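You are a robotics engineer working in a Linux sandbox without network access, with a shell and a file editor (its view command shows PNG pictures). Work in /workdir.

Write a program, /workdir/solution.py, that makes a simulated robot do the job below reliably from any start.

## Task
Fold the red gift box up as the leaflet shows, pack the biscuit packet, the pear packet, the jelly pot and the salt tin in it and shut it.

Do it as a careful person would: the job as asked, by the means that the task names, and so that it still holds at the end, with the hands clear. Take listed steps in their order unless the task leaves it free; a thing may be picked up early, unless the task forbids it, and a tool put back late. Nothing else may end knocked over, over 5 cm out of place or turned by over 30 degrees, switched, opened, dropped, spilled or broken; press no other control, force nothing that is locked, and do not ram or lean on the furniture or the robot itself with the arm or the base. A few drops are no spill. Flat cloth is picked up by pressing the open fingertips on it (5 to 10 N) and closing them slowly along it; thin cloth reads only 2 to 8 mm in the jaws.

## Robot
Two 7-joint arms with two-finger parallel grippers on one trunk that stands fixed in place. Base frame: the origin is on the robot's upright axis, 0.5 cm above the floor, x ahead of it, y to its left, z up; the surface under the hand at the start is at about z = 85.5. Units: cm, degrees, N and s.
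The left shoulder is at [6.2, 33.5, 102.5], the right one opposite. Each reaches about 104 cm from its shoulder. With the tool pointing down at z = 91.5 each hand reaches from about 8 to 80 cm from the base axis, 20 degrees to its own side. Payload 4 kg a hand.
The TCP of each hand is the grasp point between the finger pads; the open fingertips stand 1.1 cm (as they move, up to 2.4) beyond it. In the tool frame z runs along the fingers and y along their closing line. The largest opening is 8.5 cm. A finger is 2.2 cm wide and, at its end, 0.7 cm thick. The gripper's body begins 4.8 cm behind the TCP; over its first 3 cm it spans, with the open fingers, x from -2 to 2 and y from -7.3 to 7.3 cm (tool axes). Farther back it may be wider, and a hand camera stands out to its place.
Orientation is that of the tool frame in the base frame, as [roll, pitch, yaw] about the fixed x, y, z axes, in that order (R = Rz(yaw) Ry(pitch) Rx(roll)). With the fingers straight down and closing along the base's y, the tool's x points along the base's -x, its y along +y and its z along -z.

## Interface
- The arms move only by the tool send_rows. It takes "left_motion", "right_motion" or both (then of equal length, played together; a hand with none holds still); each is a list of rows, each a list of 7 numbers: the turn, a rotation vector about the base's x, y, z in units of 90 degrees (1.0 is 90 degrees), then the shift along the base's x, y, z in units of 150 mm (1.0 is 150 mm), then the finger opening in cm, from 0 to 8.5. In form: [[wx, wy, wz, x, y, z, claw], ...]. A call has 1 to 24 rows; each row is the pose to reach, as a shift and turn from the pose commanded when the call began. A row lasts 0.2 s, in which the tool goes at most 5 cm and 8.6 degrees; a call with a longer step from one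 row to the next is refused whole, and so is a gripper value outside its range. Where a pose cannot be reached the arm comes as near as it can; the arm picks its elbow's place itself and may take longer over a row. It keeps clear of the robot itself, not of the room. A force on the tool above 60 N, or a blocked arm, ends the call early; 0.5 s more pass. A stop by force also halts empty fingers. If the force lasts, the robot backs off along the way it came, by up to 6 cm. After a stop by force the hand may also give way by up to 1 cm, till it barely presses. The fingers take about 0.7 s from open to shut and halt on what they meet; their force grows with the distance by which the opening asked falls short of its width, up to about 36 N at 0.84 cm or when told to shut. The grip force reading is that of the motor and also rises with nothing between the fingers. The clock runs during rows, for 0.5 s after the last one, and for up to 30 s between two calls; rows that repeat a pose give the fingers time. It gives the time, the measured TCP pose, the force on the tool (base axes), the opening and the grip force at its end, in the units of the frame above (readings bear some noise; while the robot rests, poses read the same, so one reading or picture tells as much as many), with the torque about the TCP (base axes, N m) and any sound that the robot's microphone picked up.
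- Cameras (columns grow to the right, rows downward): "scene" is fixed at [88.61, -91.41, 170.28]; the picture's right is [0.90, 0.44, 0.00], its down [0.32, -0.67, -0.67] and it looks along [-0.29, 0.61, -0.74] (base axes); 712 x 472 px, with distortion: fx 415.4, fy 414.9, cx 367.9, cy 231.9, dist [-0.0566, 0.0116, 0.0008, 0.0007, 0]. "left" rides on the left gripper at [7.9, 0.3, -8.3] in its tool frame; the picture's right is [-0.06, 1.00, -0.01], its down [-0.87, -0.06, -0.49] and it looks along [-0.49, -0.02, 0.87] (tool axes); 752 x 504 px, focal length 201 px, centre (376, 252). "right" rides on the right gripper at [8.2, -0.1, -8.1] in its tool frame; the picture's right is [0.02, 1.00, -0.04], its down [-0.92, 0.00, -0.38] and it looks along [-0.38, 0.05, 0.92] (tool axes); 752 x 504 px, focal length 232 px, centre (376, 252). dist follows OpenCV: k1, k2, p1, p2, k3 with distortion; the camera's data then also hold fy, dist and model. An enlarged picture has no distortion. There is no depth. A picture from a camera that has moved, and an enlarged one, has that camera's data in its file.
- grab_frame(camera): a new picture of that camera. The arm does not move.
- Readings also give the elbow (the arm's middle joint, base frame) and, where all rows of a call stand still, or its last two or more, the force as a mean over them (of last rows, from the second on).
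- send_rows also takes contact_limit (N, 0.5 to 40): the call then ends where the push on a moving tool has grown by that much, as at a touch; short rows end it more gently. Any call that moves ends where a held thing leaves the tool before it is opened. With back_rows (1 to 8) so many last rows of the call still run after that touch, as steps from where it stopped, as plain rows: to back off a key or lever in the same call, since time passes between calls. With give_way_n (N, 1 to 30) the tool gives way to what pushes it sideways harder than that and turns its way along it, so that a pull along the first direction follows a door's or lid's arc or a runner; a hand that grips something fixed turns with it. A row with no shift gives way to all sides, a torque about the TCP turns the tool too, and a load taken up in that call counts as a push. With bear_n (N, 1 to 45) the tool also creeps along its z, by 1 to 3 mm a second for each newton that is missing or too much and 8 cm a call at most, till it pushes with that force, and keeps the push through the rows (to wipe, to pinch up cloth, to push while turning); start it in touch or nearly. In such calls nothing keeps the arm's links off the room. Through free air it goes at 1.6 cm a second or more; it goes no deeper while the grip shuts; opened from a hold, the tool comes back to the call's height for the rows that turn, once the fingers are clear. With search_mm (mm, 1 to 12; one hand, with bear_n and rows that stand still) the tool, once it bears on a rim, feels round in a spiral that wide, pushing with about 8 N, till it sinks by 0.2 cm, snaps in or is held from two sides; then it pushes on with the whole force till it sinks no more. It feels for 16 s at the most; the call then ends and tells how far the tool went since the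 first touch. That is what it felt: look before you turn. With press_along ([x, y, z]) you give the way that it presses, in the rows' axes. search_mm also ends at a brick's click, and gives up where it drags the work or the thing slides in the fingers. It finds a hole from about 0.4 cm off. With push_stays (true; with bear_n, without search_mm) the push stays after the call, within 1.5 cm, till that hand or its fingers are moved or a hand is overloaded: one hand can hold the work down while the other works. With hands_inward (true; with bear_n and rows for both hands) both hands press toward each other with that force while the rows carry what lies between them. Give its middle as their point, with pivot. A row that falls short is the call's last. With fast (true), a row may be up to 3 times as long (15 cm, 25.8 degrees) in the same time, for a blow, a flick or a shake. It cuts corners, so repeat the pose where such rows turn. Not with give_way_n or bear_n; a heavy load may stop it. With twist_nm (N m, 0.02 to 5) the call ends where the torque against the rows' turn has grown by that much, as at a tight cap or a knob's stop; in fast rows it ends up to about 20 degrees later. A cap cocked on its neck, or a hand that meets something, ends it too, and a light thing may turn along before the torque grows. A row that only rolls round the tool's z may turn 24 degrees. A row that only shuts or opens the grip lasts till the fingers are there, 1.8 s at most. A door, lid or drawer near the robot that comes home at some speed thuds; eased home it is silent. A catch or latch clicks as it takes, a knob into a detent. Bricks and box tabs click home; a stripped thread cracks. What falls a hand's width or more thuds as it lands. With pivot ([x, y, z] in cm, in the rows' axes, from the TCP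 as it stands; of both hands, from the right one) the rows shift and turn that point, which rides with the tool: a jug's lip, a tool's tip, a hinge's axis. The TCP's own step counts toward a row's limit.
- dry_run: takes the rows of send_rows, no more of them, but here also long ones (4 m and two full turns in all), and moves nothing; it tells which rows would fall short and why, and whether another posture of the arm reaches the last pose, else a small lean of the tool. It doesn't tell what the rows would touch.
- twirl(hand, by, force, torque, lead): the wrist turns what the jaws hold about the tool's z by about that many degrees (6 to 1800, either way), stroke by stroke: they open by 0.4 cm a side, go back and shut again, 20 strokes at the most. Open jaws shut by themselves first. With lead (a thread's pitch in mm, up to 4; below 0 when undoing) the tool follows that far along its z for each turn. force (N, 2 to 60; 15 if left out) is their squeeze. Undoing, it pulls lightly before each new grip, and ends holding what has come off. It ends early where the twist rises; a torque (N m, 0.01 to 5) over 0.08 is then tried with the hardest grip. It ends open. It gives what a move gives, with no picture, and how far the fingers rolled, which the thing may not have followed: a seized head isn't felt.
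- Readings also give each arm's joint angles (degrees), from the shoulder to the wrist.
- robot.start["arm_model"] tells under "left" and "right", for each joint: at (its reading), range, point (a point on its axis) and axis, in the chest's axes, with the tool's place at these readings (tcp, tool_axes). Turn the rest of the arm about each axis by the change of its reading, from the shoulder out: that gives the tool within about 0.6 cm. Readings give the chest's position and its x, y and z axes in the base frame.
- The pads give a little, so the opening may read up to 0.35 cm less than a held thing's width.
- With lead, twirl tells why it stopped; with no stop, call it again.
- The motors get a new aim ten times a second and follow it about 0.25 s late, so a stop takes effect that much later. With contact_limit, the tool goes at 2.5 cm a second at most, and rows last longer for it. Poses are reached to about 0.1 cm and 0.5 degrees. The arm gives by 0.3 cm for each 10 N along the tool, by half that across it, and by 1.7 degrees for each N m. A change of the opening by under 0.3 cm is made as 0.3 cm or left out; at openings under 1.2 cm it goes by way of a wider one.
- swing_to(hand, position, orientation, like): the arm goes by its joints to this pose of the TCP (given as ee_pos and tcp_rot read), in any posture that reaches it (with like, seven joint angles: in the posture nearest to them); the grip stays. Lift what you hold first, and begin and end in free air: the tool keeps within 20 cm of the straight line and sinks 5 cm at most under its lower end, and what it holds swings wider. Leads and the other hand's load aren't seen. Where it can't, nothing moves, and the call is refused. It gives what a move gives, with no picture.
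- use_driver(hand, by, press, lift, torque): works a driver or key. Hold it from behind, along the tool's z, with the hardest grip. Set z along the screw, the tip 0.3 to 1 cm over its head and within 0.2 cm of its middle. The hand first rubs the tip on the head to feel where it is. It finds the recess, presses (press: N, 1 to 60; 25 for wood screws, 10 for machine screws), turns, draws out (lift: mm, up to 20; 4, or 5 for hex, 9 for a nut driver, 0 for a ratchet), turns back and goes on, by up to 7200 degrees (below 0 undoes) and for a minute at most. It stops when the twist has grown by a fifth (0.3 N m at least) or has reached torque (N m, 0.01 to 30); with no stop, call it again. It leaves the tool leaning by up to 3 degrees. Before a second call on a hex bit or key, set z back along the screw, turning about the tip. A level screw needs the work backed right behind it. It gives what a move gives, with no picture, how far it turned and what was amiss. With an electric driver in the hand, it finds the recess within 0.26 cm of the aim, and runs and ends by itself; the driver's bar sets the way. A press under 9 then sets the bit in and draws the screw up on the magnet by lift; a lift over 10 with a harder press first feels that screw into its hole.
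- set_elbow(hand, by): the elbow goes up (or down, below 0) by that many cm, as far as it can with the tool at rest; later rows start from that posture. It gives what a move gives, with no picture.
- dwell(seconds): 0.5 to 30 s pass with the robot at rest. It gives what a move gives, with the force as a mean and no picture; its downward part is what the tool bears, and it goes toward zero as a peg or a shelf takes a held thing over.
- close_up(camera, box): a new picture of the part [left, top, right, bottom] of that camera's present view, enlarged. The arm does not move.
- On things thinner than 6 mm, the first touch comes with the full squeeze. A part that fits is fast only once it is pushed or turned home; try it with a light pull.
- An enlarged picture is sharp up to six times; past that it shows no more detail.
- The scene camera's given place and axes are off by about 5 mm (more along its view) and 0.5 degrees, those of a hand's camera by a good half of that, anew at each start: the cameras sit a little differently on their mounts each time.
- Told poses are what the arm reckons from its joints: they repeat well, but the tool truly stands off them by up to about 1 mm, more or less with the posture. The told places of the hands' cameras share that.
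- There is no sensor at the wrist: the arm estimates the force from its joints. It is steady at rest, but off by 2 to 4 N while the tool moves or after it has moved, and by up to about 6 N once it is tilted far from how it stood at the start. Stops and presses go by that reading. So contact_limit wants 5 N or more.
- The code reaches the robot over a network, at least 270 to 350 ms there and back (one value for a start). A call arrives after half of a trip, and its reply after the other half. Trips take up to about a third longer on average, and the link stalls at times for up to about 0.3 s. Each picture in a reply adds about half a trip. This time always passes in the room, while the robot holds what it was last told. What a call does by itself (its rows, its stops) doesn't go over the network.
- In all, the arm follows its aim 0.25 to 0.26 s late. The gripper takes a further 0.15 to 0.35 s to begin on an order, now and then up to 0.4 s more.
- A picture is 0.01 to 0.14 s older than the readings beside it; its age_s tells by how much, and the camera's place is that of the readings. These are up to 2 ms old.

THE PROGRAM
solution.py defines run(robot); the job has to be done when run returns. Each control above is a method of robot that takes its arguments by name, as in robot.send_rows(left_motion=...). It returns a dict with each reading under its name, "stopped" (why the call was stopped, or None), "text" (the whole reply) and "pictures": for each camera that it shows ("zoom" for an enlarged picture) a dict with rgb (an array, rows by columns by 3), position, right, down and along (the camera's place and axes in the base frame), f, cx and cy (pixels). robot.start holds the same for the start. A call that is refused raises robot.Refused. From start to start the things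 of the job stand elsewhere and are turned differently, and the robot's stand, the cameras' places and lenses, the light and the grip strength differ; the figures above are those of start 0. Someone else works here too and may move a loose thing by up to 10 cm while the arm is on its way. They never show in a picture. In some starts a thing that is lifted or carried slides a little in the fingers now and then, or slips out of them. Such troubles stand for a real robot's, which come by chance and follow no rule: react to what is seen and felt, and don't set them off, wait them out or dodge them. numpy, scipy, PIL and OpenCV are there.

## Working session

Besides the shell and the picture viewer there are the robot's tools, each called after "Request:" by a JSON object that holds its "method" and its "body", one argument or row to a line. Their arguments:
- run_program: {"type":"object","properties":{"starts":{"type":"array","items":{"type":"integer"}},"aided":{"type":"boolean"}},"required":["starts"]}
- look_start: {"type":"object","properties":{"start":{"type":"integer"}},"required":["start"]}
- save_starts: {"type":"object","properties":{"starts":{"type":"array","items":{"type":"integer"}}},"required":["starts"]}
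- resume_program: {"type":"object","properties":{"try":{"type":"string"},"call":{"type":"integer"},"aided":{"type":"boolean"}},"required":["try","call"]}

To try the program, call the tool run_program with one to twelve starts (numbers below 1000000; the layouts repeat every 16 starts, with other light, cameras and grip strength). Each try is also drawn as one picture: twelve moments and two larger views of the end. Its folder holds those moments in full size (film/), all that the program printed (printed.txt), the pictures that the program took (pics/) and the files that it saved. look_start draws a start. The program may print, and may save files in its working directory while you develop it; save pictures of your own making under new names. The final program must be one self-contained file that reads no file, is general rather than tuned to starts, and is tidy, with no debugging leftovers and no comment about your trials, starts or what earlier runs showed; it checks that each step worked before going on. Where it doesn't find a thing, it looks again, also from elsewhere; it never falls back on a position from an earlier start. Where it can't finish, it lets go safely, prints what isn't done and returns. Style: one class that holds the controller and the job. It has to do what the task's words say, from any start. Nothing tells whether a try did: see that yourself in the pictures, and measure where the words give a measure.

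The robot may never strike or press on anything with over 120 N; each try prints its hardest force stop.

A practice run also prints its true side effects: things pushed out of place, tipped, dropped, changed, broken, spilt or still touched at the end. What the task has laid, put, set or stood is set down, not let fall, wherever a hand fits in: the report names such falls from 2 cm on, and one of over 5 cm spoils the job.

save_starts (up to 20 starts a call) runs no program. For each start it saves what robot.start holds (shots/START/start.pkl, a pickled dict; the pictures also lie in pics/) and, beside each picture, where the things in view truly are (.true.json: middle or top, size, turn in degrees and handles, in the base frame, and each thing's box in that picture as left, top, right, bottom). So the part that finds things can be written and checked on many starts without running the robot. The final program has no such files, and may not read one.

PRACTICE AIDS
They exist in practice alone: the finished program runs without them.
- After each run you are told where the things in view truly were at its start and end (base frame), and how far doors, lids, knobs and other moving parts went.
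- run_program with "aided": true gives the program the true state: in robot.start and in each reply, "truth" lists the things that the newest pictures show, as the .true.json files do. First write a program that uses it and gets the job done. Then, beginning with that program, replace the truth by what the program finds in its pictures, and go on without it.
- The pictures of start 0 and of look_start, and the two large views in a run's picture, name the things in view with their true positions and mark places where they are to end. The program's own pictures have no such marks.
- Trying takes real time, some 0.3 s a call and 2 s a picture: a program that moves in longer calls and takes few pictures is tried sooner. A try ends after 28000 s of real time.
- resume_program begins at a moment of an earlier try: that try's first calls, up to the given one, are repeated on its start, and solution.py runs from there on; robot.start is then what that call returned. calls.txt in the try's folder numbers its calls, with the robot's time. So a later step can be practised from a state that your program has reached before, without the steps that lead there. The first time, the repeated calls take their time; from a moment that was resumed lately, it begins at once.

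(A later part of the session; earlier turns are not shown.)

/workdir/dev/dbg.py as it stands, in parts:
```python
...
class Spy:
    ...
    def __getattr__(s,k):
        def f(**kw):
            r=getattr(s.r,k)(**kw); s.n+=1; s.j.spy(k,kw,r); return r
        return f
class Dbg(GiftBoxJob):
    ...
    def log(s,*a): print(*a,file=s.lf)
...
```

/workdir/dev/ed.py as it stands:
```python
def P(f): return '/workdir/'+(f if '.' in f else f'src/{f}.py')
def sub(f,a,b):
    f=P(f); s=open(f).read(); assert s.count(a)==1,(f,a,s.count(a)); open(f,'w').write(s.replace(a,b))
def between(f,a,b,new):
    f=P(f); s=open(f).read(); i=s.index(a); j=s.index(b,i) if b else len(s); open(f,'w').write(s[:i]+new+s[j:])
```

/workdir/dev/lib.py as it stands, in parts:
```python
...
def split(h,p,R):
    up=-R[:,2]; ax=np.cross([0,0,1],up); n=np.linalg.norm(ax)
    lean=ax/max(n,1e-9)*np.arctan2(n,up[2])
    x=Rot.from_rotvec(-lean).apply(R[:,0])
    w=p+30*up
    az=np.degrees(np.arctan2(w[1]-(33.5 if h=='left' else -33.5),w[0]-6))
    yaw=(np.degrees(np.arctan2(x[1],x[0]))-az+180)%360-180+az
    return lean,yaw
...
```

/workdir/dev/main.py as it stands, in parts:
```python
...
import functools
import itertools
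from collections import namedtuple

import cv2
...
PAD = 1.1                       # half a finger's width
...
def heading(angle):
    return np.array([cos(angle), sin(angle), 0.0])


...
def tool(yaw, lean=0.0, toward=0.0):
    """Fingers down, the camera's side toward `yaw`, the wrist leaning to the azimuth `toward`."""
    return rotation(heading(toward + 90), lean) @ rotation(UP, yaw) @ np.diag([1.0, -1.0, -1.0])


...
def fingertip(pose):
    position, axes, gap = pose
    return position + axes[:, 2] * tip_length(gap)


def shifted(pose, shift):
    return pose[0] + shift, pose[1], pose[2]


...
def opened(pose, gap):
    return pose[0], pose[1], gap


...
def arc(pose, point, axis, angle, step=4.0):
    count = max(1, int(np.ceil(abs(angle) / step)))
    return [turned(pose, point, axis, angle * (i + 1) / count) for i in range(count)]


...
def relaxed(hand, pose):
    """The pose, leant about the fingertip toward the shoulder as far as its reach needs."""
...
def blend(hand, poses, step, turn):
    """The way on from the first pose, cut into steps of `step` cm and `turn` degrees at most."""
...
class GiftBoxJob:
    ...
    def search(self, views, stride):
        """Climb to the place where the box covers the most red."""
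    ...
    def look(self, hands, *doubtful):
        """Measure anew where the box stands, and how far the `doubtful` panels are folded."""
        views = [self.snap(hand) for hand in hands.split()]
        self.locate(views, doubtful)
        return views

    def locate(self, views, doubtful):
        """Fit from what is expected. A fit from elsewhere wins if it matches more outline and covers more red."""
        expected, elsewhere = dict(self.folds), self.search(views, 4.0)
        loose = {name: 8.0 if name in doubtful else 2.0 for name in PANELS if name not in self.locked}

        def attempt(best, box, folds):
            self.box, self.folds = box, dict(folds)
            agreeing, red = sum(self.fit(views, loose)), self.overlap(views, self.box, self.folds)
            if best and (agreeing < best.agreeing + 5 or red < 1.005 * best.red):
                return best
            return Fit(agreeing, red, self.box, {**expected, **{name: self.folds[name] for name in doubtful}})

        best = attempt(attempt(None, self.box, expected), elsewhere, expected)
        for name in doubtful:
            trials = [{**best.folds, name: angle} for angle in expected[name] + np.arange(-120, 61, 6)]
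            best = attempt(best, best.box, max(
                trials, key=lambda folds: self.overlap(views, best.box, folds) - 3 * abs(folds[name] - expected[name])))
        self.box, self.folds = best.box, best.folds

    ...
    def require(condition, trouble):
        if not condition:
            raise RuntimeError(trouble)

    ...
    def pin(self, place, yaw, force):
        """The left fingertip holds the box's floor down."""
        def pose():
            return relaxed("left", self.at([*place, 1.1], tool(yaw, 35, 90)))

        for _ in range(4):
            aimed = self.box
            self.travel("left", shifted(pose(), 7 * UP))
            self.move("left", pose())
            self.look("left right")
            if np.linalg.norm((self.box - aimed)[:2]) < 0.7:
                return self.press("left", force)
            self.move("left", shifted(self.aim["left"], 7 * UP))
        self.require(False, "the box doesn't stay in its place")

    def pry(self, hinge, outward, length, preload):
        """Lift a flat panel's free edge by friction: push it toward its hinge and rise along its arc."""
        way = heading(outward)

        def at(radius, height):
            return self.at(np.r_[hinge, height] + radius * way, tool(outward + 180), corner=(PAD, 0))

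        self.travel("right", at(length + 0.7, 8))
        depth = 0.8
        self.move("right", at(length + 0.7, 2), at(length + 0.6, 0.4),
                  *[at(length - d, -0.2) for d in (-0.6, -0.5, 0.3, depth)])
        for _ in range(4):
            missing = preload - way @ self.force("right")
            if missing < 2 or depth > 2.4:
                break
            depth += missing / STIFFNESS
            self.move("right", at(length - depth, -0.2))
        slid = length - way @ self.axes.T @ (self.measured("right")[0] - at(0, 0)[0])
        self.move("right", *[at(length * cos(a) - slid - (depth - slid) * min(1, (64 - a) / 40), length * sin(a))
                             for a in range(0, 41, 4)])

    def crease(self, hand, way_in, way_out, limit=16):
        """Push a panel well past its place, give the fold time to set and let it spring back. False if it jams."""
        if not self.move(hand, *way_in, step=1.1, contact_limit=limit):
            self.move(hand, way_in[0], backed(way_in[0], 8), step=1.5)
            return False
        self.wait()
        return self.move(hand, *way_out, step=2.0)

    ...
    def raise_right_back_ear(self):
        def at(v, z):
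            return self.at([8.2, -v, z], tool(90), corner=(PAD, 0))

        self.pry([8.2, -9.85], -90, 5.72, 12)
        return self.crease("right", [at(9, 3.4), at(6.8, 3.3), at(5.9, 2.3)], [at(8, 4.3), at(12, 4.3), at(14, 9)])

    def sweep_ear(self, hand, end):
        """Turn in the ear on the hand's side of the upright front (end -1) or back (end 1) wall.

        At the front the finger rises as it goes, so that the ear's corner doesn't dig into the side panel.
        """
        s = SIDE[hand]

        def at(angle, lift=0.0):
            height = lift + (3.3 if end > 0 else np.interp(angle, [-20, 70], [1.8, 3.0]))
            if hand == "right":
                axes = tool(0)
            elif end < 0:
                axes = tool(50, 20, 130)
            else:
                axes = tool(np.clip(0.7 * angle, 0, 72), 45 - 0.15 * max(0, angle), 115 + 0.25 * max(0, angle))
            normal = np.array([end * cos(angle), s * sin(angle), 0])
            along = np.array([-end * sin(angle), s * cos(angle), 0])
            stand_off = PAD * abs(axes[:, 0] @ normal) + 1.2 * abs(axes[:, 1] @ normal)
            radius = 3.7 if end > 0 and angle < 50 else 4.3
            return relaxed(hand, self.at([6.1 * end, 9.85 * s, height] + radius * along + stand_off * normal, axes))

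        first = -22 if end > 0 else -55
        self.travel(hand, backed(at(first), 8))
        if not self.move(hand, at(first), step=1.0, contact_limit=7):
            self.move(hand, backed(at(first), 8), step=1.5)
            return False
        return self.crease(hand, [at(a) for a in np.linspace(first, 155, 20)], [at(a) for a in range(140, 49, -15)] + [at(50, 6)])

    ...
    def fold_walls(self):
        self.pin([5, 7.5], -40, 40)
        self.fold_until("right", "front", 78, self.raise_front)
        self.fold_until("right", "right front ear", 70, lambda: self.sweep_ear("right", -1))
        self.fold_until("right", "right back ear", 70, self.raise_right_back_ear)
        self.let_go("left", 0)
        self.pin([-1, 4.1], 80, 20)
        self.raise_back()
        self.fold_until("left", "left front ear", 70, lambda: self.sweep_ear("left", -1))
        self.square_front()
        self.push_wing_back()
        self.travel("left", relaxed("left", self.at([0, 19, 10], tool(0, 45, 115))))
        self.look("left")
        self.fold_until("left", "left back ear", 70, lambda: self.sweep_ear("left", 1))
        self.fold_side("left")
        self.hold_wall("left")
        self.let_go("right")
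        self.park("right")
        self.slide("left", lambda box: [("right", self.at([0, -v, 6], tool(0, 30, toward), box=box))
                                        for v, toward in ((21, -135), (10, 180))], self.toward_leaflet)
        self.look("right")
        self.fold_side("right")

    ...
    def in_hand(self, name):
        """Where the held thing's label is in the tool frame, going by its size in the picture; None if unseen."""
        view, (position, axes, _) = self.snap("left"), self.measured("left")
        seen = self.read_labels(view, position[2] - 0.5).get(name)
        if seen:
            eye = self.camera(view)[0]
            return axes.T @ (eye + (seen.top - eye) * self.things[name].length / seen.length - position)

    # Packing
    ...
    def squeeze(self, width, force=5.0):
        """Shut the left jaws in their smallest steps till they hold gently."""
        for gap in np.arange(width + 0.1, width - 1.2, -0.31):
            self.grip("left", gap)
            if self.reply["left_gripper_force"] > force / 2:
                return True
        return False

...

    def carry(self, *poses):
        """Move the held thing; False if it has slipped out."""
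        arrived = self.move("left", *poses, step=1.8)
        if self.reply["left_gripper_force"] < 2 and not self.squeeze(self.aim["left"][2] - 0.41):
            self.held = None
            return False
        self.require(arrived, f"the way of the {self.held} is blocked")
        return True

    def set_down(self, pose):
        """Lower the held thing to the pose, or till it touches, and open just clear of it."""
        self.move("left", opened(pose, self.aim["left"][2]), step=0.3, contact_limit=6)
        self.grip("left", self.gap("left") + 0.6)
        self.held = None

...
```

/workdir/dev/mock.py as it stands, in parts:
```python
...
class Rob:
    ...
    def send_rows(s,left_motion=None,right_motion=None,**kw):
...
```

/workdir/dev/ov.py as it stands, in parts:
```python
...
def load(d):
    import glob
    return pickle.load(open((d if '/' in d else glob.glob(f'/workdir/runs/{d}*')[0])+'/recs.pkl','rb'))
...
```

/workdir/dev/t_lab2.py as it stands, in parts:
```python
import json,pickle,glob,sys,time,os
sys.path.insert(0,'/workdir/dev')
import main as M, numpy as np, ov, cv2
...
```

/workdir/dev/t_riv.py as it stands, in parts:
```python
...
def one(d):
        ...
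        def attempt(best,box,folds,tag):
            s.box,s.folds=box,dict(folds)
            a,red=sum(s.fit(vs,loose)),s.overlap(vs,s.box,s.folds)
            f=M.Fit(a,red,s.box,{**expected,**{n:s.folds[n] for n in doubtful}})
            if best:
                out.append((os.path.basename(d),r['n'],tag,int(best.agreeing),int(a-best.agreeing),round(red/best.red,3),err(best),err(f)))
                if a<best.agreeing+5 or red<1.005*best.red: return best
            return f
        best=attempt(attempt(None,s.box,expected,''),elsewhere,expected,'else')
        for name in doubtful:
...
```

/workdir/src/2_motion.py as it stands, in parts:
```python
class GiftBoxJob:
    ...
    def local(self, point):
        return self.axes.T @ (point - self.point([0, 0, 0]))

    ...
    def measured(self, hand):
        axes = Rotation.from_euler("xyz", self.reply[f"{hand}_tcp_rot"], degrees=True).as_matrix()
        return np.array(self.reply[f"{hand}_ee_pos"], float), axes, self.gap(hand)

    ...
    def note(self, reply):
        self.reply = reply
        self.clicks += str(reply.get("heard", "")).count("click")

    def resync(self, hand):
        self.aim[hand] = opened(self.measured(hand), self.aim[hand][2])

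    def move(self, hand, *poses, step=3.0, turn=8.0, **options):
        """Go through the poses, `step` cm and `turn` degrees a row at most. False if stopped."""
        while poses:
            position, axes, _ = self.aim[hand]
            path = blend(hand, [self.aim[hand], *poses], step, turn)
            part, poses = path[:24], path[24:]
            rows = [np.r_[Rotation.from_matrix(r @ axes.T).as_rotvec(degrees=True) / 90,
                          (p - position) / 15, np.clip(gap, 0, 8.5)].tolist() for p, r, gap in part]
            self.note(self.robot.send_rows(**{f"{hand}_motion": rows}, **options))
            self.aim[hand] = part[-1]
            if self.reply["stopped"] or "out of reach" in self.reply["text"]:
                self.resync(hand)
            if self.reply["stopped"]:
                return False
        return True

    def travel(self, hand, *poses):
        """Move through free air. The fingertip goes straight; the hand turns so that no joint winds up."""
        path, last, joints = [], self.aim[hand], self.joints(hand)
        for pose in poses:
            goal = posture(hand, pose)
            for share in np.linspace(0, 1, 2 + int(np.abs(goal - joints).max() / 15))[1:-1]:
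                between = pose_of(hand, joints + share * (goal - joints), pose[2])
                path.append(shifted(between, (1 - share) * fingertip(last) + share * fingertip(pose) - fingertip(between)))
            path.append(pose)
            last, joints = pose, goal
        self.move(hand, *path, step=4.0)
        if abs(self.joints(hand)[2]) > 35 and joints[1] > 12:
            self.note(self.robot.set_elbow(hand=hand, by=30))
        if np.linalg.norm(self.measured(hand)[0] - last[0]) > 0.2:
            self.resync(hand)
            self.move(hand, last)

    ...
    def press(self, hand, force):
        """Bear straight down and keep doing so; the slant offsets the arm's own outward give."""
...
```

```bash
cd /workdir && rm -rf src_bak3 && cp -r src src_bak3 && cat > /tmp/e1.py <<'E'
import sys; sys.path.insert(0,'/workdir/dev')
from ed import *
sub('dev/dbg.py',"            r=getattr(s.r,k)(**kw); s.n+=1;","            if s.n>720: raise KeyError('too many calls')\n            r=getattr(s.r,k)(**kw); s.n+=1;")
sub('1_head',"import itertools\n","import itertools\nimport re\n")
between('2_motion','    def move(','    def travel(','''    def move(self, hand, *poses, step=3.0, turn=8.0, **options):
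        """Go through the poses, `step` cm and `turn` degrees a row at most. False if stopped.

        Card that slides off a finger stops a call as a dropped thing does; the move then goes on.
        """
        for _ in range(8):
            position, axes, _ = self.aim[hand]
            path = blend(hand, [self.aim[hand], *poses], step, turn)
            rows = [np.r_[Rotation.from_matrix(r @ axes.T).as_rotvec(degrees=True) / 90,
                          (p - position) / 15, np.clip(gap, 0, 8.5)].tolist() for p, r, gap in path[:24]]
            self.note(self.robot.send_rows(**{f"{hand}_motion": rows}, **options))
            self.aim[hand], poses, stop = path[len(rows) - 1], path[len(rows):], self.reply["stopped"]
            if stop or "out of reach" in self.reply["text"]:
                self.resync(hand)
            slip = re.search(r"row (\\d+).*left the tool", stop or "")
            if slip and not self.held:
                poses = path[int(slip[1]) - 1:]
            elif stop or not poses:
                return not stop
        return False

''')
sub('3_vision','''"""Fit from what is expected. A fit from elsewhere wins if it matches more outline and covers more red."""''',
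 '''"""Fit from what is expected. A fit from elsewhere wins by covering more red and matching more outline."""''')
sub('3_vision','''            if best and (agreeing < best.agreeing + 5 or red < 1.005 * best.red):
                return best
''','''            if best:
                gain = (red - best.red) / max(best.red, 1000)
                if gain < 0.005 or agreeing + min(250 * gain, 20) < best.agreeing + 5:
                    return best
''')
between('4_fold','    def pry(','        for _ in range(4):\n            missing','''    def draw_blank(self, way):
        """Drag the pinned blank along by the finger that holds it down."""
        self.move("left", shifted(self.aim["left"], 1.6 * self.axes @ way), step=0.2)
        self.press("left", 40)
        self.box = self.box + self.axes @ way
        self.look("left right")

    def pry(self, hinge, outward, length, preload):
        """Lift a flat panel's free edge by friction: push it toward its hinge and rise along its arc.

        Where the finger finds no table, the table's edge would stop it, so the card is drawn out over that edge.
        """
        way, depth = heading(outward), 0.8

        def at(radius, height):
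            return self.at(np.r_[hinge, height] + radius * way, tool(outward + 180), corner=(PAD, 0))

        self.travel("right", at(length + 0.7, 8))
        self.move("right", at(length + 0.7, 2), at(length + 0.6, 0.4), at(length + 0.6, -0.2), at(length + 0.6, -0.45))
        if self.local(fingertip(self.measured("right")))[2] < -0.25:
            self.move("right", at(length + 2, 8))
            self.draw_blank(way)
            self.move("right", at(length + 0.7, 2))
        self.move("right", *[at(length - d, -0.2) for d in (-0.6, -0.5, 0.3, depth)])
''')
between('4_fold','        if not self.move(hand, *way_in, step=1.1','            self.move(hand, way_in[0], backed','''        self.move(hand, *way_in, step=1.1, contact_limit=limit)
        if np.linalg.norm(self.aim[hand][0] - way_in[-1][0]) > 1.2:
''')
sub('4_fold','[at(8, 4.3), at(12, 4.3), at(14, 9)])','[at(8, 4.3), at(12, 4.3), at(14, 9)], 30)')
sub('4_fold',"At the front the finger rises as it goes, so that the ear's corner doesn't dig into the side panel.","The finger rises as it goes, so that the ear's corner doesn't catch on the card below it.")
sub('4_fold',"height = lift + (3.3 if end > 0 else np.interp(angle, [-20, 70], [1.8, 3.0]))","height = lift + (np.interp(angle, [50, 110], [2.5, 3.6]) if end > 0 else np.interp(angle, [-20, 70], [1.8, 3.0]))")
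sub('4_fold','''        self.travel("left", relaxed("left", self.at([0, 19, 10], tool(0, 45, 115))))
''','''        self.travel("left", relaxed("left", self.at([0, 19, 10], tool(0, 45, 115))))
        self.press("right", 15)
''')
between('5_pack','    def carry(','    def set_down(','''    def carry(self, *poses):
        """Move the held thing; False if it has slipped out."""
        for pose in poses:
            for _ in range(3):
                arrived = self.move("left", opened(pose, self.aim["left"][2]), step=1.8)
                if self.reply["left_gripper_force"] < 2 and not self.squeeze(self.aim["left"][2] - 0.41):
                    self.held = None
                    return False
                if arrived:
                    break
            self.require(arrived, f"the way of the {self.held} is blocked")
        return True

''')
sub('5_pack','''            return axes.T @ (eye + (seen.top - eye) * self.things[name].length / seen.length - position)
''','''            place = axes.T @ (eye + (seen.top - eye) * self.things[name].length / seen.length - position)
            return place if np.all(np.abs(place) < [3.5, 0.6, 2.5]) else None
''')
E
python3 /tmp/e1.py && ./build && grep -h INHAND runs/05[45]*/log.txt | awk '{$1="";print}' | tr -d '[]' | sort -k3 -n | awk '{printf "%s|",$0}'; echo; cat dev/t_lab2.py
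```

```text
  1.42 0.08 -1.33|  1.58 0.04 -1.17|  1.28 0.15 -1.04|  1.26 0.02 -0.9 |  9.17 -3.16 -0.51|  1.29 0.02 -0.32|  0.94 0.03 -0.27|  0.72 0.03 -0.26|  0.46 0.17 -0.13|  0.02 -0.02 -0.12| -0.05 -0.02 -0.07|  0.98 -0.12 -0.04|  0.6 0.03 -0.01| None| None| None| None| None| None| None|  0.64 -0.08 0.02| 0.51 0.08 0.03| 0.52 0.08 0.13| 0.49 0.04 0.14| 0.26 0.1 0.15| 0.52 0.01 0.16| 0.52 0.01 0.16| 0.64 0.08 0.16|  0.46 -0.03 0.18| 0.23 0.12 0.19| 0.25 0.02 0.21|  0.54 -0.05 0.22| 0.21 0.11 0.22| 0.23 0.02 0.28|  0.21 -0.07 0.29| 0.2 0.11 0.29| 0.35 0.08 0.29|  0.28 -0.01 0.32| 0.15 0.06 0.32| -0.08 0.03 0.33| 0.31 0.04 0.33| 0.31 0.08 0.34| 0.12 0.06 0.35| 0.26 0.04 0.36| 0.25 0.04 0.37|  0.19 -0.05 0.4 | 0.18 0.1 0.4 | 0.17 0.08 0.41|  0.27 -0.07 0.44| -0.07 0.01 0.44|  0.26 -0.07 0.46| 0.18 0.09 0.46| 0.18 0.02 0.47|  0.22 -0.01 0.48|  0.28 -0.05 0.52|  0.44 -0.04 0.58| 0.34 0.04 0.58|  0.3 -0.04 0.59|  0.43 -0.03 0.61| 0.27 0.05 0.61| 0.38 0.02 0.62| 0.29 0.09 0.63|  0.5 -0.01 0.64|  0.39 -0.02 0.65| 0.31 0.03 0.65| 0.31 0.03 0.65|  0.16 -0.09 0.66|  0.31 -0.11 0.66|  0.36 -0.03 0.66|  0.37 -0.01 0.66| 0.34 0.05 0.68|  0.34 -0.05 0.69| 0.28 0.01 0.69| 0.42 0.01 0.69|  0.38 -0.02 0.7 |  0.54 -0.2 0.7 | 0.45 0.03 0.7 | 0.35 0.09 0.71| 0.32 0.01 0.72|  0.27 -0.02 0.73|  0.32 -0.03 0.73| 0.32 0.04 0.73| 0.34 0.03 0.73| 1.37 0.06 0.74| 0.26 0.02 0.77|  0.37 -0.03 0.78|  0.31 -0.05 0.81| 0.37 0.03 0.81| 0.25 0.04 0.82| 0.31 0.01 0.82|  0.31 -0.03 0.84|  0.38 -0.05 0.85|  0.29 -0. 0.88| 0.38 0.07 0.9 |  0.25 -0. 0.91|  0.33 -0.04 0.91|  0.3 -0.04 0.92| 0.13 0.06 0.93| 1.25 0.05 0.99| 0.13 0.02 1.14| 0.07 0.05 1.17| 2.18 0.05 1.55| -0.93 -0. 1.65|  2.1 -0.02 1.81| -0.23 -0.08 2.27| -1.78 0.17 2.45| -19.01 11.16 3.57|
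import json,pickle,glob,sys,time,os
sys.path.insert(0,'/workdir/dev')
import main as M, numpy as np, ov, cv2
from multiprocessing import Pool
cv2.setNumThreads(1)
def data():
    D=[]
    for d in sorted(glob.glob('/workdir/runs/*')):
        if not os.path.exists(d+'/recs.pkl'): continue
        try: recs=ov.load(d)
        except Exception: continue
        for r in recs:
            if r['kind'] in ('sight','unmoved','hand') and r.get('ti'):
                for i,(n,p) in enumerate(r['raw']):
                    if n=='left': D.append((f"{d[14:]}:{r['n']}.{i}",p,r['state']['mount'],{k:t for k,t in r['ti'].items()},True))
    for d in sorted(glob.glob('/workdir/shots/*')):
        st=pickle.load(open(f'{d}/start.pkl','rb')); T={}
        for f in glob.glob(f'{d}/pics/*.true.json'):
            x=json.load(open(f)); x=x if isinstance(x,list) else x.get('things',x)
            for t in x:
                if t['name'] in M.KINDS: T[t['name']]=t
        D.append((d[9:],st['pictures']['left'],{'left':np.zeros(7)},T,False))
    return D
def pick(r,n,near): return r.get(n)
def one(e):
    tag,p,mount,T,enc=e
    p=dict(p)
    if enc: p['rgb']=cv2.imdecode(p['rgb'],1)
    j=M.GiftBoxJob.__new__(M.GiftBoxJob); j.mount=mount
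    v=j.view('left',p); cam=j.camera(v); out={}
    hs={n:t['foot_top_z'][1] if 'foot_top_z' in t else t['centre'][2]+t['size'][2]/2 for n,t in T.items()}
    t0=time.time(); R={}
    for n,t in T.items():
        top=np.r_[t['centre'][:2],hs[n]]; px=M.project(cam,top)
        key=round(hs[n]/4)
        if key not in R: R[key]=(hs[n],j.read_labels(v,hs[n]))
        h,r=R[key]
        inside=25<px[0]<727 and 25<px[1]<479
        if n in r:
            s=(hs[n]-cam[0][2])/(h-cam[0][2]); q=cam[0]+(r[n].top-cam[0])*s
            out[n]=(np.linalg.norm(q-top),r[n].length*s/t['size'][0],M.wrapped(2*(r[n].yaw-t['yaw']))/2 if M.KINDS[n].slim<1 else 0,np.linalg.norm(top-cam[0]),px)
        elif inside: out[n]=(None,None,None,np.linalg.norm(top-cam[0]),px)
    return tag,out,(time.time()-t0)/max(1,len(R))
if __name__=='__main__':
    D=data()
    with Pool() as P: R=P.map(one,D)
    pickle.dump(R,open('/tmp/lab.pkl','wb'))
    print(len(R),'pictures; time',np.mean([r[2] for r in R]))
    for grp in ('0','shots'):
      for n in M.KINDS:
        E=[(t,o[n]) for t,o,_ in R if n in o and t.startswith(grp)]
        f=np.array([e[:4] for t,e in E if e[0] is not None and e[0]<1.2])
        print(grp,n,len(f),'of',len(E),'err',np.percentile(f[:,0],[50,95]).round(2),'len',np.percentile(f[:,1],[2,50,98]).round(3),'yaw',np.abs(f[:,2]).max().round(1))
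        print('   wrong',[(t,round(e[0],1)) for t,e in E if e[0] is not None and e[0]>=1.2])
        if '-v' in sys.argv: print('   missed',[f'{t}@{e[3]:.0f}' for t,e in E if e[0] is None and e[3]<45])
```

```bash
cd /workdir && grep -B3 "9.17" runs/05[45]*/log.txt | cut -c1-150 | tail -4; sed -i "s#glob.glob('/workdir/runs/\*')#glob.glob('/workdir/runs/'+os.environ.get('R','')+'*')#" dev/t_lab2.py; time R=055 OMP_NUM_THREADS=1 OPENBLAS_NUM_THREADS=1 python3 dev/t_lab2.py -v | grep -A2 "^0\|pictures" | cut -c1-1200; cat dev/crops.py
```

```text
runs/055_start63/log.txt-2 survey/unwind
runs/055_start63/log.txt-3 measure_blank/travel r[-7.0,-2.0,19.0] F[-1,2,-1] g0.0 D56 J[32,17,6,83,2,69,-21] box[-0.1,0.3,0.0]t0
runs/055_start63/log.txt-4 survey/measure_blank box[-0.1,0.3,0.0]t0
runs/055_start63/log.txt:5 measure_blank/travel r[3.0,-5.9,17.0] F[-1,1,0] g0.0 D67 J[14,41,-10,47,6,93,64] box[-0.1,0.3,0.0]t0
385 pictures; time 0.13658113066768232
0 biscuit packet 174 of 257 err [0.08 0.2 ] len [0.929 0.985 1.014] yaw 8.5
   wrong [('055_start49:335.0', np.float64(14.5)), ('055_start60:316.0', np.float64(24.1))]
   missed ['055_start49:342.0@28', '055_start50:339.0@38', '055_start50:341.0@37', '055_start50:364.0@40', '055_start53:292.0@34', '055_start53:324.0@27', '055_start53:326.0@25', '055_start54:299.0@29', '055_start54:329.1@36', '055_start54:331.0@29', '055_start54:333.0@27', '055_start54:342.0@20', '055_start54:349.0@19', '055_start54:354.0@34', '055_start54:354.1@41', '055_start54:358.0@34', '055_start54:358.1@41', '055_start54:362.0@34', '055_start54:362.1@36', '055_start54:366.0@35', '055_start54:370.0@35', '055_start54:370.1@36', '055_start54:374.0@34', '055_start54:374.1@38', '055_start54:378.0@35', '055_start54:378.1@42', '055_start55:297.0@32', '055_start55:299.0@31',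 '055_start55:301.0@28', '055_start55:329.0@35', '055_start55:329.1@42', '055_start55:353.1@36', '055_start55:356.0@28', '055_start55:358.0@25', '055_start55:374.1@36', '055_start55:377.0@25', '055_start55:379.0@22', '055_start55:381.0@20', '055_start55:384.0@20', '055_start56:385.0@30', '055_start57:316.0@36', '055_start57:316.1@43', '055_start57:318.0@36', '055_start57:340.0@37', '055_start57:340.1@44', '055_start59:300.0@33', '055_start59:300.1@38', '055_start59:304.0@29', '055_start59:351.0@20', '055_start60:
0 pear packet 223 of 252 err [0.08 0.24] len [0.854 0.977 0.994] yaw 9.4
   wrong [('055_start50:341.0', np.float64(61.7)), ('055_start54:277.0', np.float64(11.4)), ('055_start54:299.0', np.float64(23.1)), ('055_start54:329.1', np.float64(79.0)), ('055_start54:358.0', np.float64(79.0)), ('055_start55:273.0', np.float64(41.0)), ('055_start55:353.1', np.float64(11.3)), ('055_start55:374.1', np.float64(11.2)), ('055_start55:377.0', np.float64(11.4))]
   missed ['055_start50:287.0@20', '055_start50:292.0@18', '055_start53:268.0@22', '055_start53:270.0@19', '055_start53:272.0@17', '055_start53:275.0@17', '055_start54:275.0@21', '055_start54:279.0@16', '055_start54:282.0@16', '055_start54:374.1@44', '055_start55:353.0@38', '055_start55:374.0@38', '055_start56:308.0@22', '055_start56:310.0@19', '055_start56:312.0@17', '055_start56:315.0@17', '055_start56:329.0@22', '055_start56:331.0@19', '055_start56:333.0@16', '055_start56:336.0@16']
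0 jelly pot 221 of 266 err [0.09 0.2 ] len [0.978 1.003 1.174] yaw 0.0
   wrong [('055_start53:299.0', np.float64(10.6)), ('055_start55:309.0', np.float64(38.5)), ('055_start56:312.0', np.float64(10.9))]
   missed ['055_start49:259.1@27', '055_start50:285.0@22', '055_start50:287.0@19', '055_start50:289.0@17', '055_start50:292.0@17', '055_start50:308.0@23', '055_start50:310.0@21', '055_start50:312.0@19', '055_start50:315.0@19', '055_start53:268.0@27', '055_start53:278.0@32', '055_start53:285.0@32', '055_start53:294.0@20', '055_start53:296.0@17', '055_start53:302.0@38', '055_start53:309.0@40', '055_start54:260.0@27', '055_start54:273.0@27', '055_start54:275.0@25', '055_start54:285.0@30', '055_start54:292.0@30', '055_start54:299.0@23', '055_start54:301.0@20', '055_start54:309.0@37', '055_start54:316.0@37', '055_start55:279.0@17', '055_start55:282.0@17', '055_start55:297.1@28', '055_start55:299.0@26', '055_start55:301.0@23', '055_start56:339.0@32', '055_start56:346.0@33', '055_start56:355.0@19', '055_start56:357.0@17', '055_start56:360.0@17', '055_start59:281.0@16', '055_start59:302.0@24', '055_start59:304.0@22', '055_start61:285.1@26', '055_start61:287.0@23', '055_start61:289.0@21', '055_start61:330.0@11']
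0 salt tin 247 of 310 err [0.08 0.19] len [0.982 1.009 1.036] yaw 0.0
   wrong []
   missed ['055_start49:262.0@22', '055_start49:264.0@19', '055_start49:266.0@17', '055_start49:269.0@17', '055_start49:286.0@25', '055_start49:288.0@23', '055_start50:285.0@26', '055_start50:287.0@23', '055_start50:308.0@24', '055_start50:310.0@21', '055_start50:345.0@16', '055_start50:349.0@16', '055_start53:251.0@27', '055_start53:265.0@27', '055_start53:270.0@23', '055_start53:285.0@41', '055_start53:324.0@22', '055_start53:326.0@19', '055_start53:328.0@16', '055_start53:332.0@16', '055_start54:273.0@26', '055_start54:277.0@20', '055_start54:279.0@17', '055_start54:282.0@17', '055_start54:285.0@34', '055_start54:292.0@35', '055_start54:297.1@26', '055_start54:299.0@23', '055_start54:301.0@21', '055_start54:329.0@27', '055_start54:354.0@25', '055_start54:358.1@25', '055_start54:362.0@39', '055_start54:366.1@44', '055_start54:370.0@40', '055_start54:370.1@35', '055_start54:374.0@42', '055_start54:374.1@39', '055_start54:390.0@11', '055_start55:275.0@22', '055_start55:277.0@20', '055_start55:279.0@17', '055_start55:282.0@17', '055_start55:301.0@21', '055_start55:303.0@19', '055_start55:306.0@19', '055_start55:386.0@12', '055_start56:353.0@24', '055_start56:355.0@21', '055_start56:
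import sys,pickle; sys.path.insert(0,'/workdir/dev')
import t_lab2 as T, ov, cv2, numpy as np, main as M
D={e[0]:e for e in T.data()}; R=pickle.load(open('/tmp/lab.pkl','rb')); imgs=[]
for tag,o,_ in R:
    for n,e in o.items():
        if (e[0] is None and e[3]<45) if sys.argv[1]=='miss' else (e[0] is not None and (e[0]>1.2 or abs(e[1]-1)>0.09)):
            p=dict(D[tag][1]); im=cv2.imdecode(p['rgb'],1) if D[tag][4] else np.asarray(p['rgb'],np.uint8); px=e[4]
            if sys.argv[1]!='miss':
                p['rgb']=im; j=M.GiftBoxJob.__new__(M.GiftBoxJob); j.mount=D[tag][2]; v=j.view('left',p); t=D[tag][3][n]
                r=T.pick(j.read_labels(v,t['foot_top_z'][1] if 'foot_top_z' in t else 89.5),n,None)
                if r: px=M.project(j.camera(v),r.top)
            c=cv2.getRectSubPix(im,(110,110),tuple(float(x) for x in px)); cv2.putText(c,n[:4]+tag[-9:],(0,10),0,0.36,(255,255,0),1); imgs.append(c)
ov.sheet(imgs,11)
real	0m49.567s
user	1m34.081s
sys	0m0.843s
```

```bash
cd /workdir && R=055 python3 dev/crops.py wrong
```

```text
(no output)
```

View /workdir/pics/m.png

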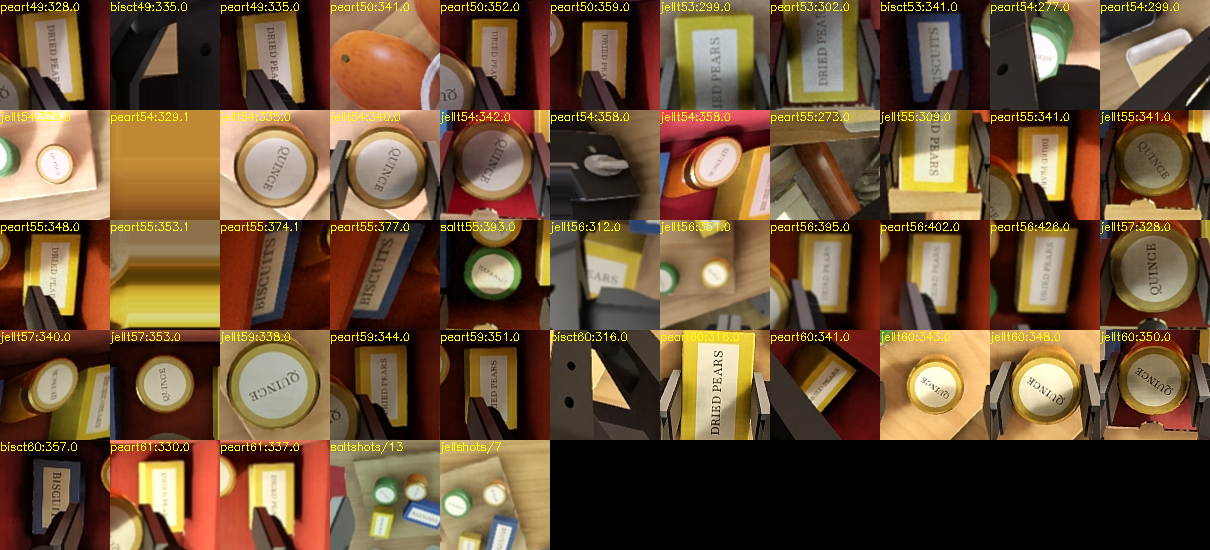

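```bash
cd /workdir && for k in "2.18 *0.05" "\-1.78 *0.17" "\-0.23 *-0.08 *2.27" "1.42 *0.08" "1.37 0.06"; do f=$(grep -l "INHAND.*$k" runs/05[45]*/log.txt); echo "== $f"; grep -B5 -A9 "INHAND.*$k" $f | sed -e 's/ J\[[^]]*\]//' | grep -Ev '^[0-9]+ [a-z_/]*( box[^ ]*)?$|^LOOK' | cut -c1-140; done; cd dev; python3 - <<'E'
from ov import *
import glob,os,collections
S=collections.defaultdict(list)
for p in sorted(glob.glob('/workdir/runs/0[45][45]*/recs.pkl')):
    R=load(os.path.dirname(p))
    for n,t in R[-1]['ti'].items(): S[n].append(t['size'])
for n,s in S.items(): s=np.array(s); print(n,s.min(0),s.mean(0).round(2),s.max(0))
E
```

```text
== runs/054_start36/log.txt
INHAND [ 2.1  -0.02  1.81]
298 put/carry l[-4.7,12.3,9.3] F[0,1,-1] g3.73/8.7 D56 box[-0.3,0.6,-1.1]t0 pear[-2.9,12.3,9.5]y-0t0
299 put/carry l[-1.4,-4.6,9.3] F[0,2,-1] g3.73/8.8 D67 box[-0.3,0.6,-1.1]t0 pear[0.4,-4.5,9.5]y-0t0
INHAND [2.18 0.05 1.55]
303 put/carry l[-1.4,-4.6,4.0] F[0,2,-1] g3.73/8.2 D64 pear[0.4,-4.5,4.3]y1t0
304 put/set_down l[-1.4,-4.6,1.2] F[-1,2,3] g3.73/8.0 D64 pear[0.3,-4.4,1.5]y1t0
305 set_down/grip l[-1.4,-4.5,1.1] F[0,1,1] g4.56 D64 box[-0.4,-0.5,1.9]t0 bisc[-0.1,3.6,1.6]y2t0 pear[0.2,-4.8,1.5]y2t0
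306 put l[-1.5,-4.6,9.0] F[0,2,0] g4.56 D66 box[-0.4,-0.5,1.9]t0
UNMOVED True pear[0.04, -0.07, -0.1]L-0.08y0
== runs/055_start53/log.txt
INHAND [ 0.5  -0.01  0.64]
300 put/carry l[-2.5,2.2,9.2] F[2,-1,-2] g3.8/12.6 D62 box[0.0,0.3,-0.8]t0 pear[-2.8,2.2,8.7]y0t2
301 put/carry l[0.6,-4.5,9.2] F[0,-1,-2] g3.8/12.7 D69 box[0.0,0.3,-0.8]t0 pear[0.3,-4.5,8.7]y0t2
INHAND [-1.78  0.17  2.45]
305 put/carry l[2.1,-4.3,6.7] F[2,0,-2] g3.8/12.1 D68 pear[1.8,-4.4,5.9]y0t4
306 put/set_down l[2.1,-4.3,3.7] F[0,-1,-1] g3.8/11.9 D68 pear[1.8,-4.4,2.8]y0t4
307 set_down/grip l[2.1,-4.4,3.8] F[0,-1,0] g4.45 D68 pear[1.9,-4.3,1.3]y0t0
308 put l[2.1,-4.3,11.8] F[1,-1,-1] g4.45 D70
UNMOVED True pear[-0.02, -0.01, 0.11]L-0.14y0
== runs/055_start60/log.txt
UNMOVED True pear[0.09, -0.03, 0.03]L-0.16y-1
314 squeeze/grip l[-8.6,31.9,2.1] F[0,2,1] g4.25 D36 box[-0.2,0.5,-1.8]t0
315 squeeze/grip l[-8.6,31.9,2.1] F[-1,2,1] g4.19/9.6 D36 box[-0.2,0.5,-1.8]t0
INHAND [-0.23 -0.08  2.27]
317 put/carry l[-2.3,-2.5,9.3] F[-1,1,1] g4.19/9.8 D65 box[-0.2,0.5,-1.8]t0 pear[-2.6,-2.5,9.5]y0t0
318 put/carry l[0.6,-4.3,9.2] F[-2,2,0] g4.19/10.3 D67 box[-0.2,0.5,-1.8]t0 pear[0.3,-4.3,9.4]y0t0
INHAND [0.13 0.06 0.93]
322 put/carry l[0.7,-4.2,2.9] F[0,1,1] g4.19/9.2 D65 pear[0.4,-4.2,3.1]y1t0
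323 put/set_down l[0.7,-4.2,1.7] F[-1,1,0] g4.16/9.5 D65 RT=90 bisc[0.3,4.2,1.6]y0t0 pear[0.5,-4.2,1.9]y1t0 !STOP stopped in row 7 (left han
== runs/055_start57/log.txt
INHAND [0.49 0.04 0.14]
326 put/carry l[-2.3,3.3,9.3] F[-2,-1,-2] g4.46/2.9 D59 jell[-2.6,3.3,9.8]y5t0
327 put/carry l[0.7,-0.1,9.2] F[0,-1,-2] g4.46/2.8 D63 jell[0.4,-0.2,9.8]y5t0
INHAND [ 1.42  0.08 -1.33]
331 put/carry l[2.7,-0.0,2.6] F[0,-1,-1] g4.46/3.3 D63 jell[2.5,-0.1,3.1]y5t0
332 put/set_down l[2.7,-0.0,1.4] F[1,-1,-2] g4.46/2.6 D62 jell[2.4,-0.0,2.1]y5t0 !STOP stopped in row 7 (left hand): the force on the tool c
333 set_down/grip l[2.7,-0.0,1.5] F[1,-1,-2] g5.08 D62 jell[2.4,-0.0,1.9]y5t0
334 put l[0.2,-0.1,7.7] F[-1,-2,-1] g5.04 D63
UNMOVED True jell[0.01, -0.0, -0.15]L0.02
== runs/055_start55/log.txt
INHAND [1.25 0.05 0.99]
283 put/carry l[-1.7,4.1,9.1] F[-1,0,0] g4.76/4.5 D51 bisc[-1.1,4.0,9.5]y-1t0
284 put/carry l[-0.3,4.0,9.2] F[0,1,-1] g4.76/4.0 D52 bisc[0.3,4.0,9.6]y-1t0
INHAND [1.37 0.06 0.74]
288 put/carry l[-0.4,4.1,4.0] F[0,0,0] g4.76/4.3 D50 bisc[0.3,4.1,4.3]y-1t0
289 put/set_down l[-0.3,4.1,1.1] F[0,1,1] g4.76/4.8 D49 bisc[0.4,4.1,1.5]y-1t0 !STOP stopped in row 10 (left hand): the force on the tool ch
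290 set_down/grip l[-0.3,4.1,1.2] F[0,1,1] g5.41 D49 box[-0.0,0.4,-0.8]t0
291 put l[-0.6,4.1,9.1] F[-1,2,0] g5.41 D52 box[-0.0,0.4,-1.8]t0
UNMOVED True bisc[0.04, -0.01, 0.15]L-0.07y-0
biscuit packet [7.  4.2 2.4] [7.53 4.53 2.59] [8.1 4.9 2.8]
pear packet [6.5 3.7 2.3] [6.97 3.98 2.43] [7.5 4.3 2.6]
jelly pot [4.2 4.2 3. ] [4.54 4.54 3.25] [4.8 4.8 3.4]
salt tin [4.5 4.5 2.4] [4.84 4.84 2.63] [5.2 5.2 2.8]grep: warning: stray \ before -
grep: warning: stray \ before -
grep: warning: stray \ before -
grep: warning: stray \ before -
```

```bash
cd /workdir && python3 - <<'E'
import glob,re
import numpy as np
for f in sorted(glob.glob('runs/04[3-9]*/log.txt')+glob.glob('runs/05*/log.txt')):
    out=[]; prev=None
    for l in open(f):
        w=l.split(' ')
        if len(w)>2 and w[1] in('put/set_down',):
            t=eval(re.search(r' l(\[.*?\])',l)[1])
            ms=[(m[1],eval(m[2]),m[3]) for m in re.finditer(r' (bisc|pear|jell|salt)(\[.*?\])y\S*?t(\d+)',l)]
            if ms:
                n,c,ti=min(ms,key=lambda m:np.hypot(m[1][0]-t[0],m[1][1]-t[1]))
                out.append(f"{n[0]}({c[0]},{c[1]},{c[2]}|{c[0]-t[0]:.1f},{c[2]-t[2]:.1f},t{ti}{'S' if 'STOP' in l else ''})")
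    if out: print(f[5:16],*out[:6])
E
```

```text
054_start32 b(0.4,4.2,1.5|-0.2,0.2,t0)
054_start35 b(0.5,4.4,1.6|-0.7,0.4,t0) p(0.5,-4.3,1.5|-0.2,0.2,t0) j(2.8,-0.1,1.8|-0.3,0.6,t0S) s(-2.0,-0.1,1.7|0.1,0.4,t0)
054_start36 b(0.3,4.2,1.6|-0.4,0.2,t0) p(0.3,-4.4,1.5|1.7,0.3,t0) j(2.9,-0.3,1.9|-0.2,0.5,t0) s(-2.2,-0.1,1.5|-0.2,0.6,t0)
055_start49 b(0.4,4.3,1.6|-0.3,-0.2,t0) p(0.4,-4.6,2.1|-0.3,0.2,t1S) j(2.8,-0.2,1.8|-0.3,0.4,t0) s(-2.2,-0.1,1.5|-0.1,0.3,t0)
055_start50 b(0.3,4.2,1.5|-0.3,0.2,t0) p(0.5,-4.4,1.5|-0.3,-0.1,t1) j(2.8,-0.3,1.9|-0.3,0.4,t0)
055_start53 b(0.4,4.3,1.5|-0.3,-0.2,t1) p(1.8,-4.4,2.8|-0.3,-0.9,t4) j(2.8,-0.2,1.7|-0.3,0.5,t0) s(-2.2,-0.2,1.5|-0.1,0.3,t0S)
055_start54 b(0.6,4.1,1.5|-0.1,0.1,t0) p(0.4,-4.6,2.0|-0.2,0.1,t0S) j(2.8,-0.3,1.8|-0.2,0.4,t0S) s(-2.1,-0.4,1.6|-0.1,0.3,t0)
055_start55 b(0.4,4.1,1.5|0.7,0.4,t0S) p(0.3,-4.7,2.5|-0.2,0.2,t0S) j(2.4,-0.3,1.8|-0.3,0.7,t0S) s(-2.3,-0.4,1.5|-0.2,0.3,t0)
055_start56 b(0.6,4.3,1.7|-0.1,0.2,t0) p(0.3,-4.6,1.4|-0.2,0.1,t0) j(2.8,-0.2,1.8|-0.3,0.5,t0) s(-2.3,-0.2,1.6|-0.1,0.4,t0)
055_start57 b(0.4,4.3,1.6|-0.3,0.2,t0) p(0.6,-4.7,2.4|-0.2,0.3,t0S) j(2.4,-0.0,2.1|-0.3,0.7,t0S) s(-2.2,-0.3,1.5|-0.1,0.5,t0)
055_start58 b(17.4,15.4,10.8|-0.5,0.2,t0) p(-1.5,-4.1,7.9|-0.3,0.0,t1S) p(-12.0,10.3,6.4|-0.8,-0.3,t1) p(-11.6,9.9,6.2|-0.8,-0.3,t2) p(-11.1,9.7,6.0|-0.8,-0.4,t2) p(-10.9,9.5,5.8|-0.9,-0.3,t2)
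055_start59 b(0.5,4.2,1.6|-0.2,0.1,t0) p(0.5,-4.4,1.9|-0.2,0.2,t0S) j(2.8,-0.1,1.9|-0.2,0.5,t0S) s(-2.0,0.0,1.6|0.0,0.4,t0)
055_start60 b(0.4,4.4,1.6|-0.2,0.1,t0) p(0.5,-4.2,1.9|-0.2,0.2,t0S) j(3.0,0.0,2.1|-0.3,0.7,t0S) s(-2.2,0.0,1.6|-0.2,0.3,t0)
055_start61 b(0.4,4.2,1.6|-0.2,0.3,t0) p(0.5,-4.4,1.6|-0.2,0.4,t0) j(2.9,-0.3,2.0|-0.3,0.5,t0) s(-2.0,-0.3,1.7|0.0,0.4,t0)
```

```bash
cd /workdir && W=190 ./lg 055_start56 424 452; grep -h "UNMOVED False" runs/05[45]*/log.txt | wc -l;  grep -n "UNMOVED False" runs/05[45]*/log.txt | cut -c1-110
```

```text
424 set_down/grip l[-2.1,-0.2,1.1] F[-1,-1,2] g5.43 D63
425 put l[-2.2,-0.2,9.2] F[-1,0,2] g5.43 D66
UNMOVED True salt[-0.11, -0.01, -0.05]L0.08
427 travel l[-3.0,19.1,10.0] F[-1,0,1] g3.05 D50
428 park/travel r[2.0,-18.0,24.0] F[0,-1,0] g0.0 D56
429 park/travel l[1.0,24.1,16.0] F[-1,-2,0] g0.0 D49
LOOK [-0.02, -0.19, -0.37] moved [0.1, 0.0, -0.6] [('LID', -21, None)]
433 lower_lid/travel r[15.1,-0.0,24.1] F[1,-2,0] g0.0 D66
434 lower_lid r[15.0,-0.1,14.6] F[0,-2,1] g0.0 D61
435 lower_lid r[4.7,-0.0,15.7] F[2,-2,-1] g0.0 D52 BW=91 LID=12
436 lower_lid r[-2.4,-0.1,8.7] F[1,-1,2] g0.0 D43 LID=63 box[-4.4,-0.1,2.6]t0 bisc[-4.2,6.2,1.7]y1t0 pear[-4.0,-6.5,1.4]y4t0 jell[-1.7,-0.2,1.9]y15t0 salt[-6.9,-0.4,1.6]y-11t0
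437 lower_lid r[-2.7,-0.1,7.4] F[2,-2,2] g0.0 D42 LID=77 box[-4.4,-0.1,2.6]t0
439 lower_lid r[7.0,-0.1,19.1] F[-1,-1,-1] g0.0 D56 LID=48 box[-4.4,-0.1,2.6]t0
440 park/travel r[1.9,-18.1,24.0] F[-1,-1,-1] g0.0 D56 box[-4.4,-0.1,2.6]t0
441 park/travel l[1.0,24.0,16.0] F[-1,-1,0] g0.0 D50 box[-4.4,-0.1,2.6]t0
LOOK [0.0, -0.06, -0.2] moved [-4.4, -0.6, 2.8] [('LID', 50, 47.8)]
445 tuck_in/travel r[8.7,-0.0,14.0] F[0,-1,0] g0.0 D56
446 tuck_in r[7.5,-0.1,3.0] F[2,-1,0] g0.0 D50
447 tuck_in/travel l[-8.8,-0.1,17.0] F[0,-2,2] g0.0 D58
448 tuck_in l[-6.3,0.0,7.3] F[-2,-1,3] g0.0 D54 LID=68 TF=105 box[0.3,-0.0,-0.2]t0
449 tuck_in l[-7.4,-0.0,6.6] F[0,-1,2] g0.0 D53 LID=72 TF=101 box[0.2,0.0,-0.2]t0
450 tuck_in l[-5.9,-0.0,15.6] F[0,0,1] g0.0 D58 box[0.2,0.0,-0.2]t0
451 tuck_in r[8.7,-0.1,14.0] F[2,-1,-1] g0.0 D56 box[0.2,0.0,-0.2]t0
452 park/travel r[3.9,-18.1,24.0] F[0,0,0] g0.0 D56 box[0.2,0.0,-0.2]t0
3
runs/054_start32/log.txt:301:UNMOVED False bisc[0.13, -0.28, 0.09]L-0.07y1
runs/055_start58/log.txt:359:UNMOVED False pear[0.01, -0.0, 0.14]L-0.20y-1
runs/055_start60/log.txt:338:UNMOVED False pear[0.15, 0.0, -0.05]L-0.17y-3
```

```bash
cd /workdir && for f in runs/05[45]*/log.txt; do echo -n "${f:5:11} "; grep -A9 "lower_lid/travel" $f | grep -E "lower_lid " | sed -e 's/ J\[[^]]*\]//; s/lower_lid r//; s/g0.0 D[0-9]*//; s/ bisc.*//' | sed -n 2,3p | tr '\n' '|' | cut -c1-190; echo; done; python3 - <<'E'
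import json,glob
x=json.load(open(glob.glob('/workdir/shots/*/pics/*scene.true.json')[0]))
x=x if isinstance(x,list) else x.get('things',x)
print([t for t in x if t['name'] in('salt tin','red gift box')])
E
```

```text
054_start32 
054_start35 346 [0.2,-0.1,13.2] F[1,0,-2]  BW=91 LID=42 pear[-0.0,-6.4,1.5]y-1t0 jell[2.6,-0.2,1.8]y16t0 salt[-2.4,-0.2,1.5]y60t0|347 [-2.7,-0.1,7.5] F[1,0,-1]  LID=82|

054_start36 363 [0.3,-0.0,13.2] F[0,0,1]  BW=91 LID=42 box[-0.2,-0.0,-0.2]t0|364 [-2.3,-0.0,9.0] F[-1,-4,28]  LID=71 box[-0.4,0.0,-0.2]t0|

054_start46 
055_start49 368 [4.6,-0.1,15.6] F[3,-1,3]  BW=91 LID=13|369 [-2.4,-0.1,8.7] F[1,1,5]  LID=71 box[-1.9,-0.3,-8.0]t0|

055_start50 
055_start53 375 [4.7,-0.0,15.7] F[1,0,0]  BW=91 LID=13|376 [-2.3,-0.0,8.7] F[0,0,0]  LID=74 box[-0.3,-0.1,-0.1]t0|

055_start54 407 [4.7,0.0,15.7] F[1,0,-2]  BW=91 LID=14|408 [-2.4,0.0,8.6] F[1,-2,0]  LID=75|

055_start55 403 [4.7,-0.1,15.6] F[0,-3,-2]  BW=91 LID=13|404 [-2.3,-0.1,8.6] F[-1,0,-1]  LID=75 box[-0.2,0.1,-0.5]t0|

055_start56 435 [4.7,-0.0,15.7] F[2,-2,-1]  BW=91 LID=12|436 [-2.4,-0.1,8.7] F[1,-1,2]  LID=63 box[-4.4,-0.1,2.6]t0|

055_start57 370 [4.8,-0.1,15.7] F[3,-1,0]  BW=91 LID=12|371 [-2.2,-0.0,8.6] F[2,0,2]  LID=74 box[-0.3,-0.1,-0.5]t0|

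055_start58 
055_start59 385 [4.8,-0.1,15.7] F[0,-1,-1]  BW=91 LID=13|386 [-2.3,-0.1,8.7] F[0,-1,0]  LID=74 pear[0.3,-6.3,1.5]y1t0|

055_start60 389 [4.7,0.0,15.6] F[2,-1,1]  BW=91 LID=12|390 [-2.3,0.0,8.7] F[0,-1,3]  LID=74 box[-0.3,0.0,0.3]t0|

055_start61 370 [4.7,0.0,15.8] F[0,-1,-1]  BW=91 LID=12|371 [-2.3,0.0,8.8] F[0,-3,1]  LID=73 box[-0.7,-0.2,-2.1]t0|

055_start63 
[{'name': 'red gift box', 'centre': [46.1, -26.4, 85.3], 'size': [20.1, 12.2, 0.2], 'yaw': -127.0, 'tilt': 0, 'foot_top_z': [85.2, 85.4], 'box': [330, 215, 415, 262]}, {'name': 'salt tin', 'centre': [47.2, 7.8, 87.7], 'size': [4.8, 4.8, 2.6], 'yaw': 45.0, 'tilt': 0, 'foot_top_z': [86.4, 89.0], 'box': [422, 163, 438, 178]}]
```

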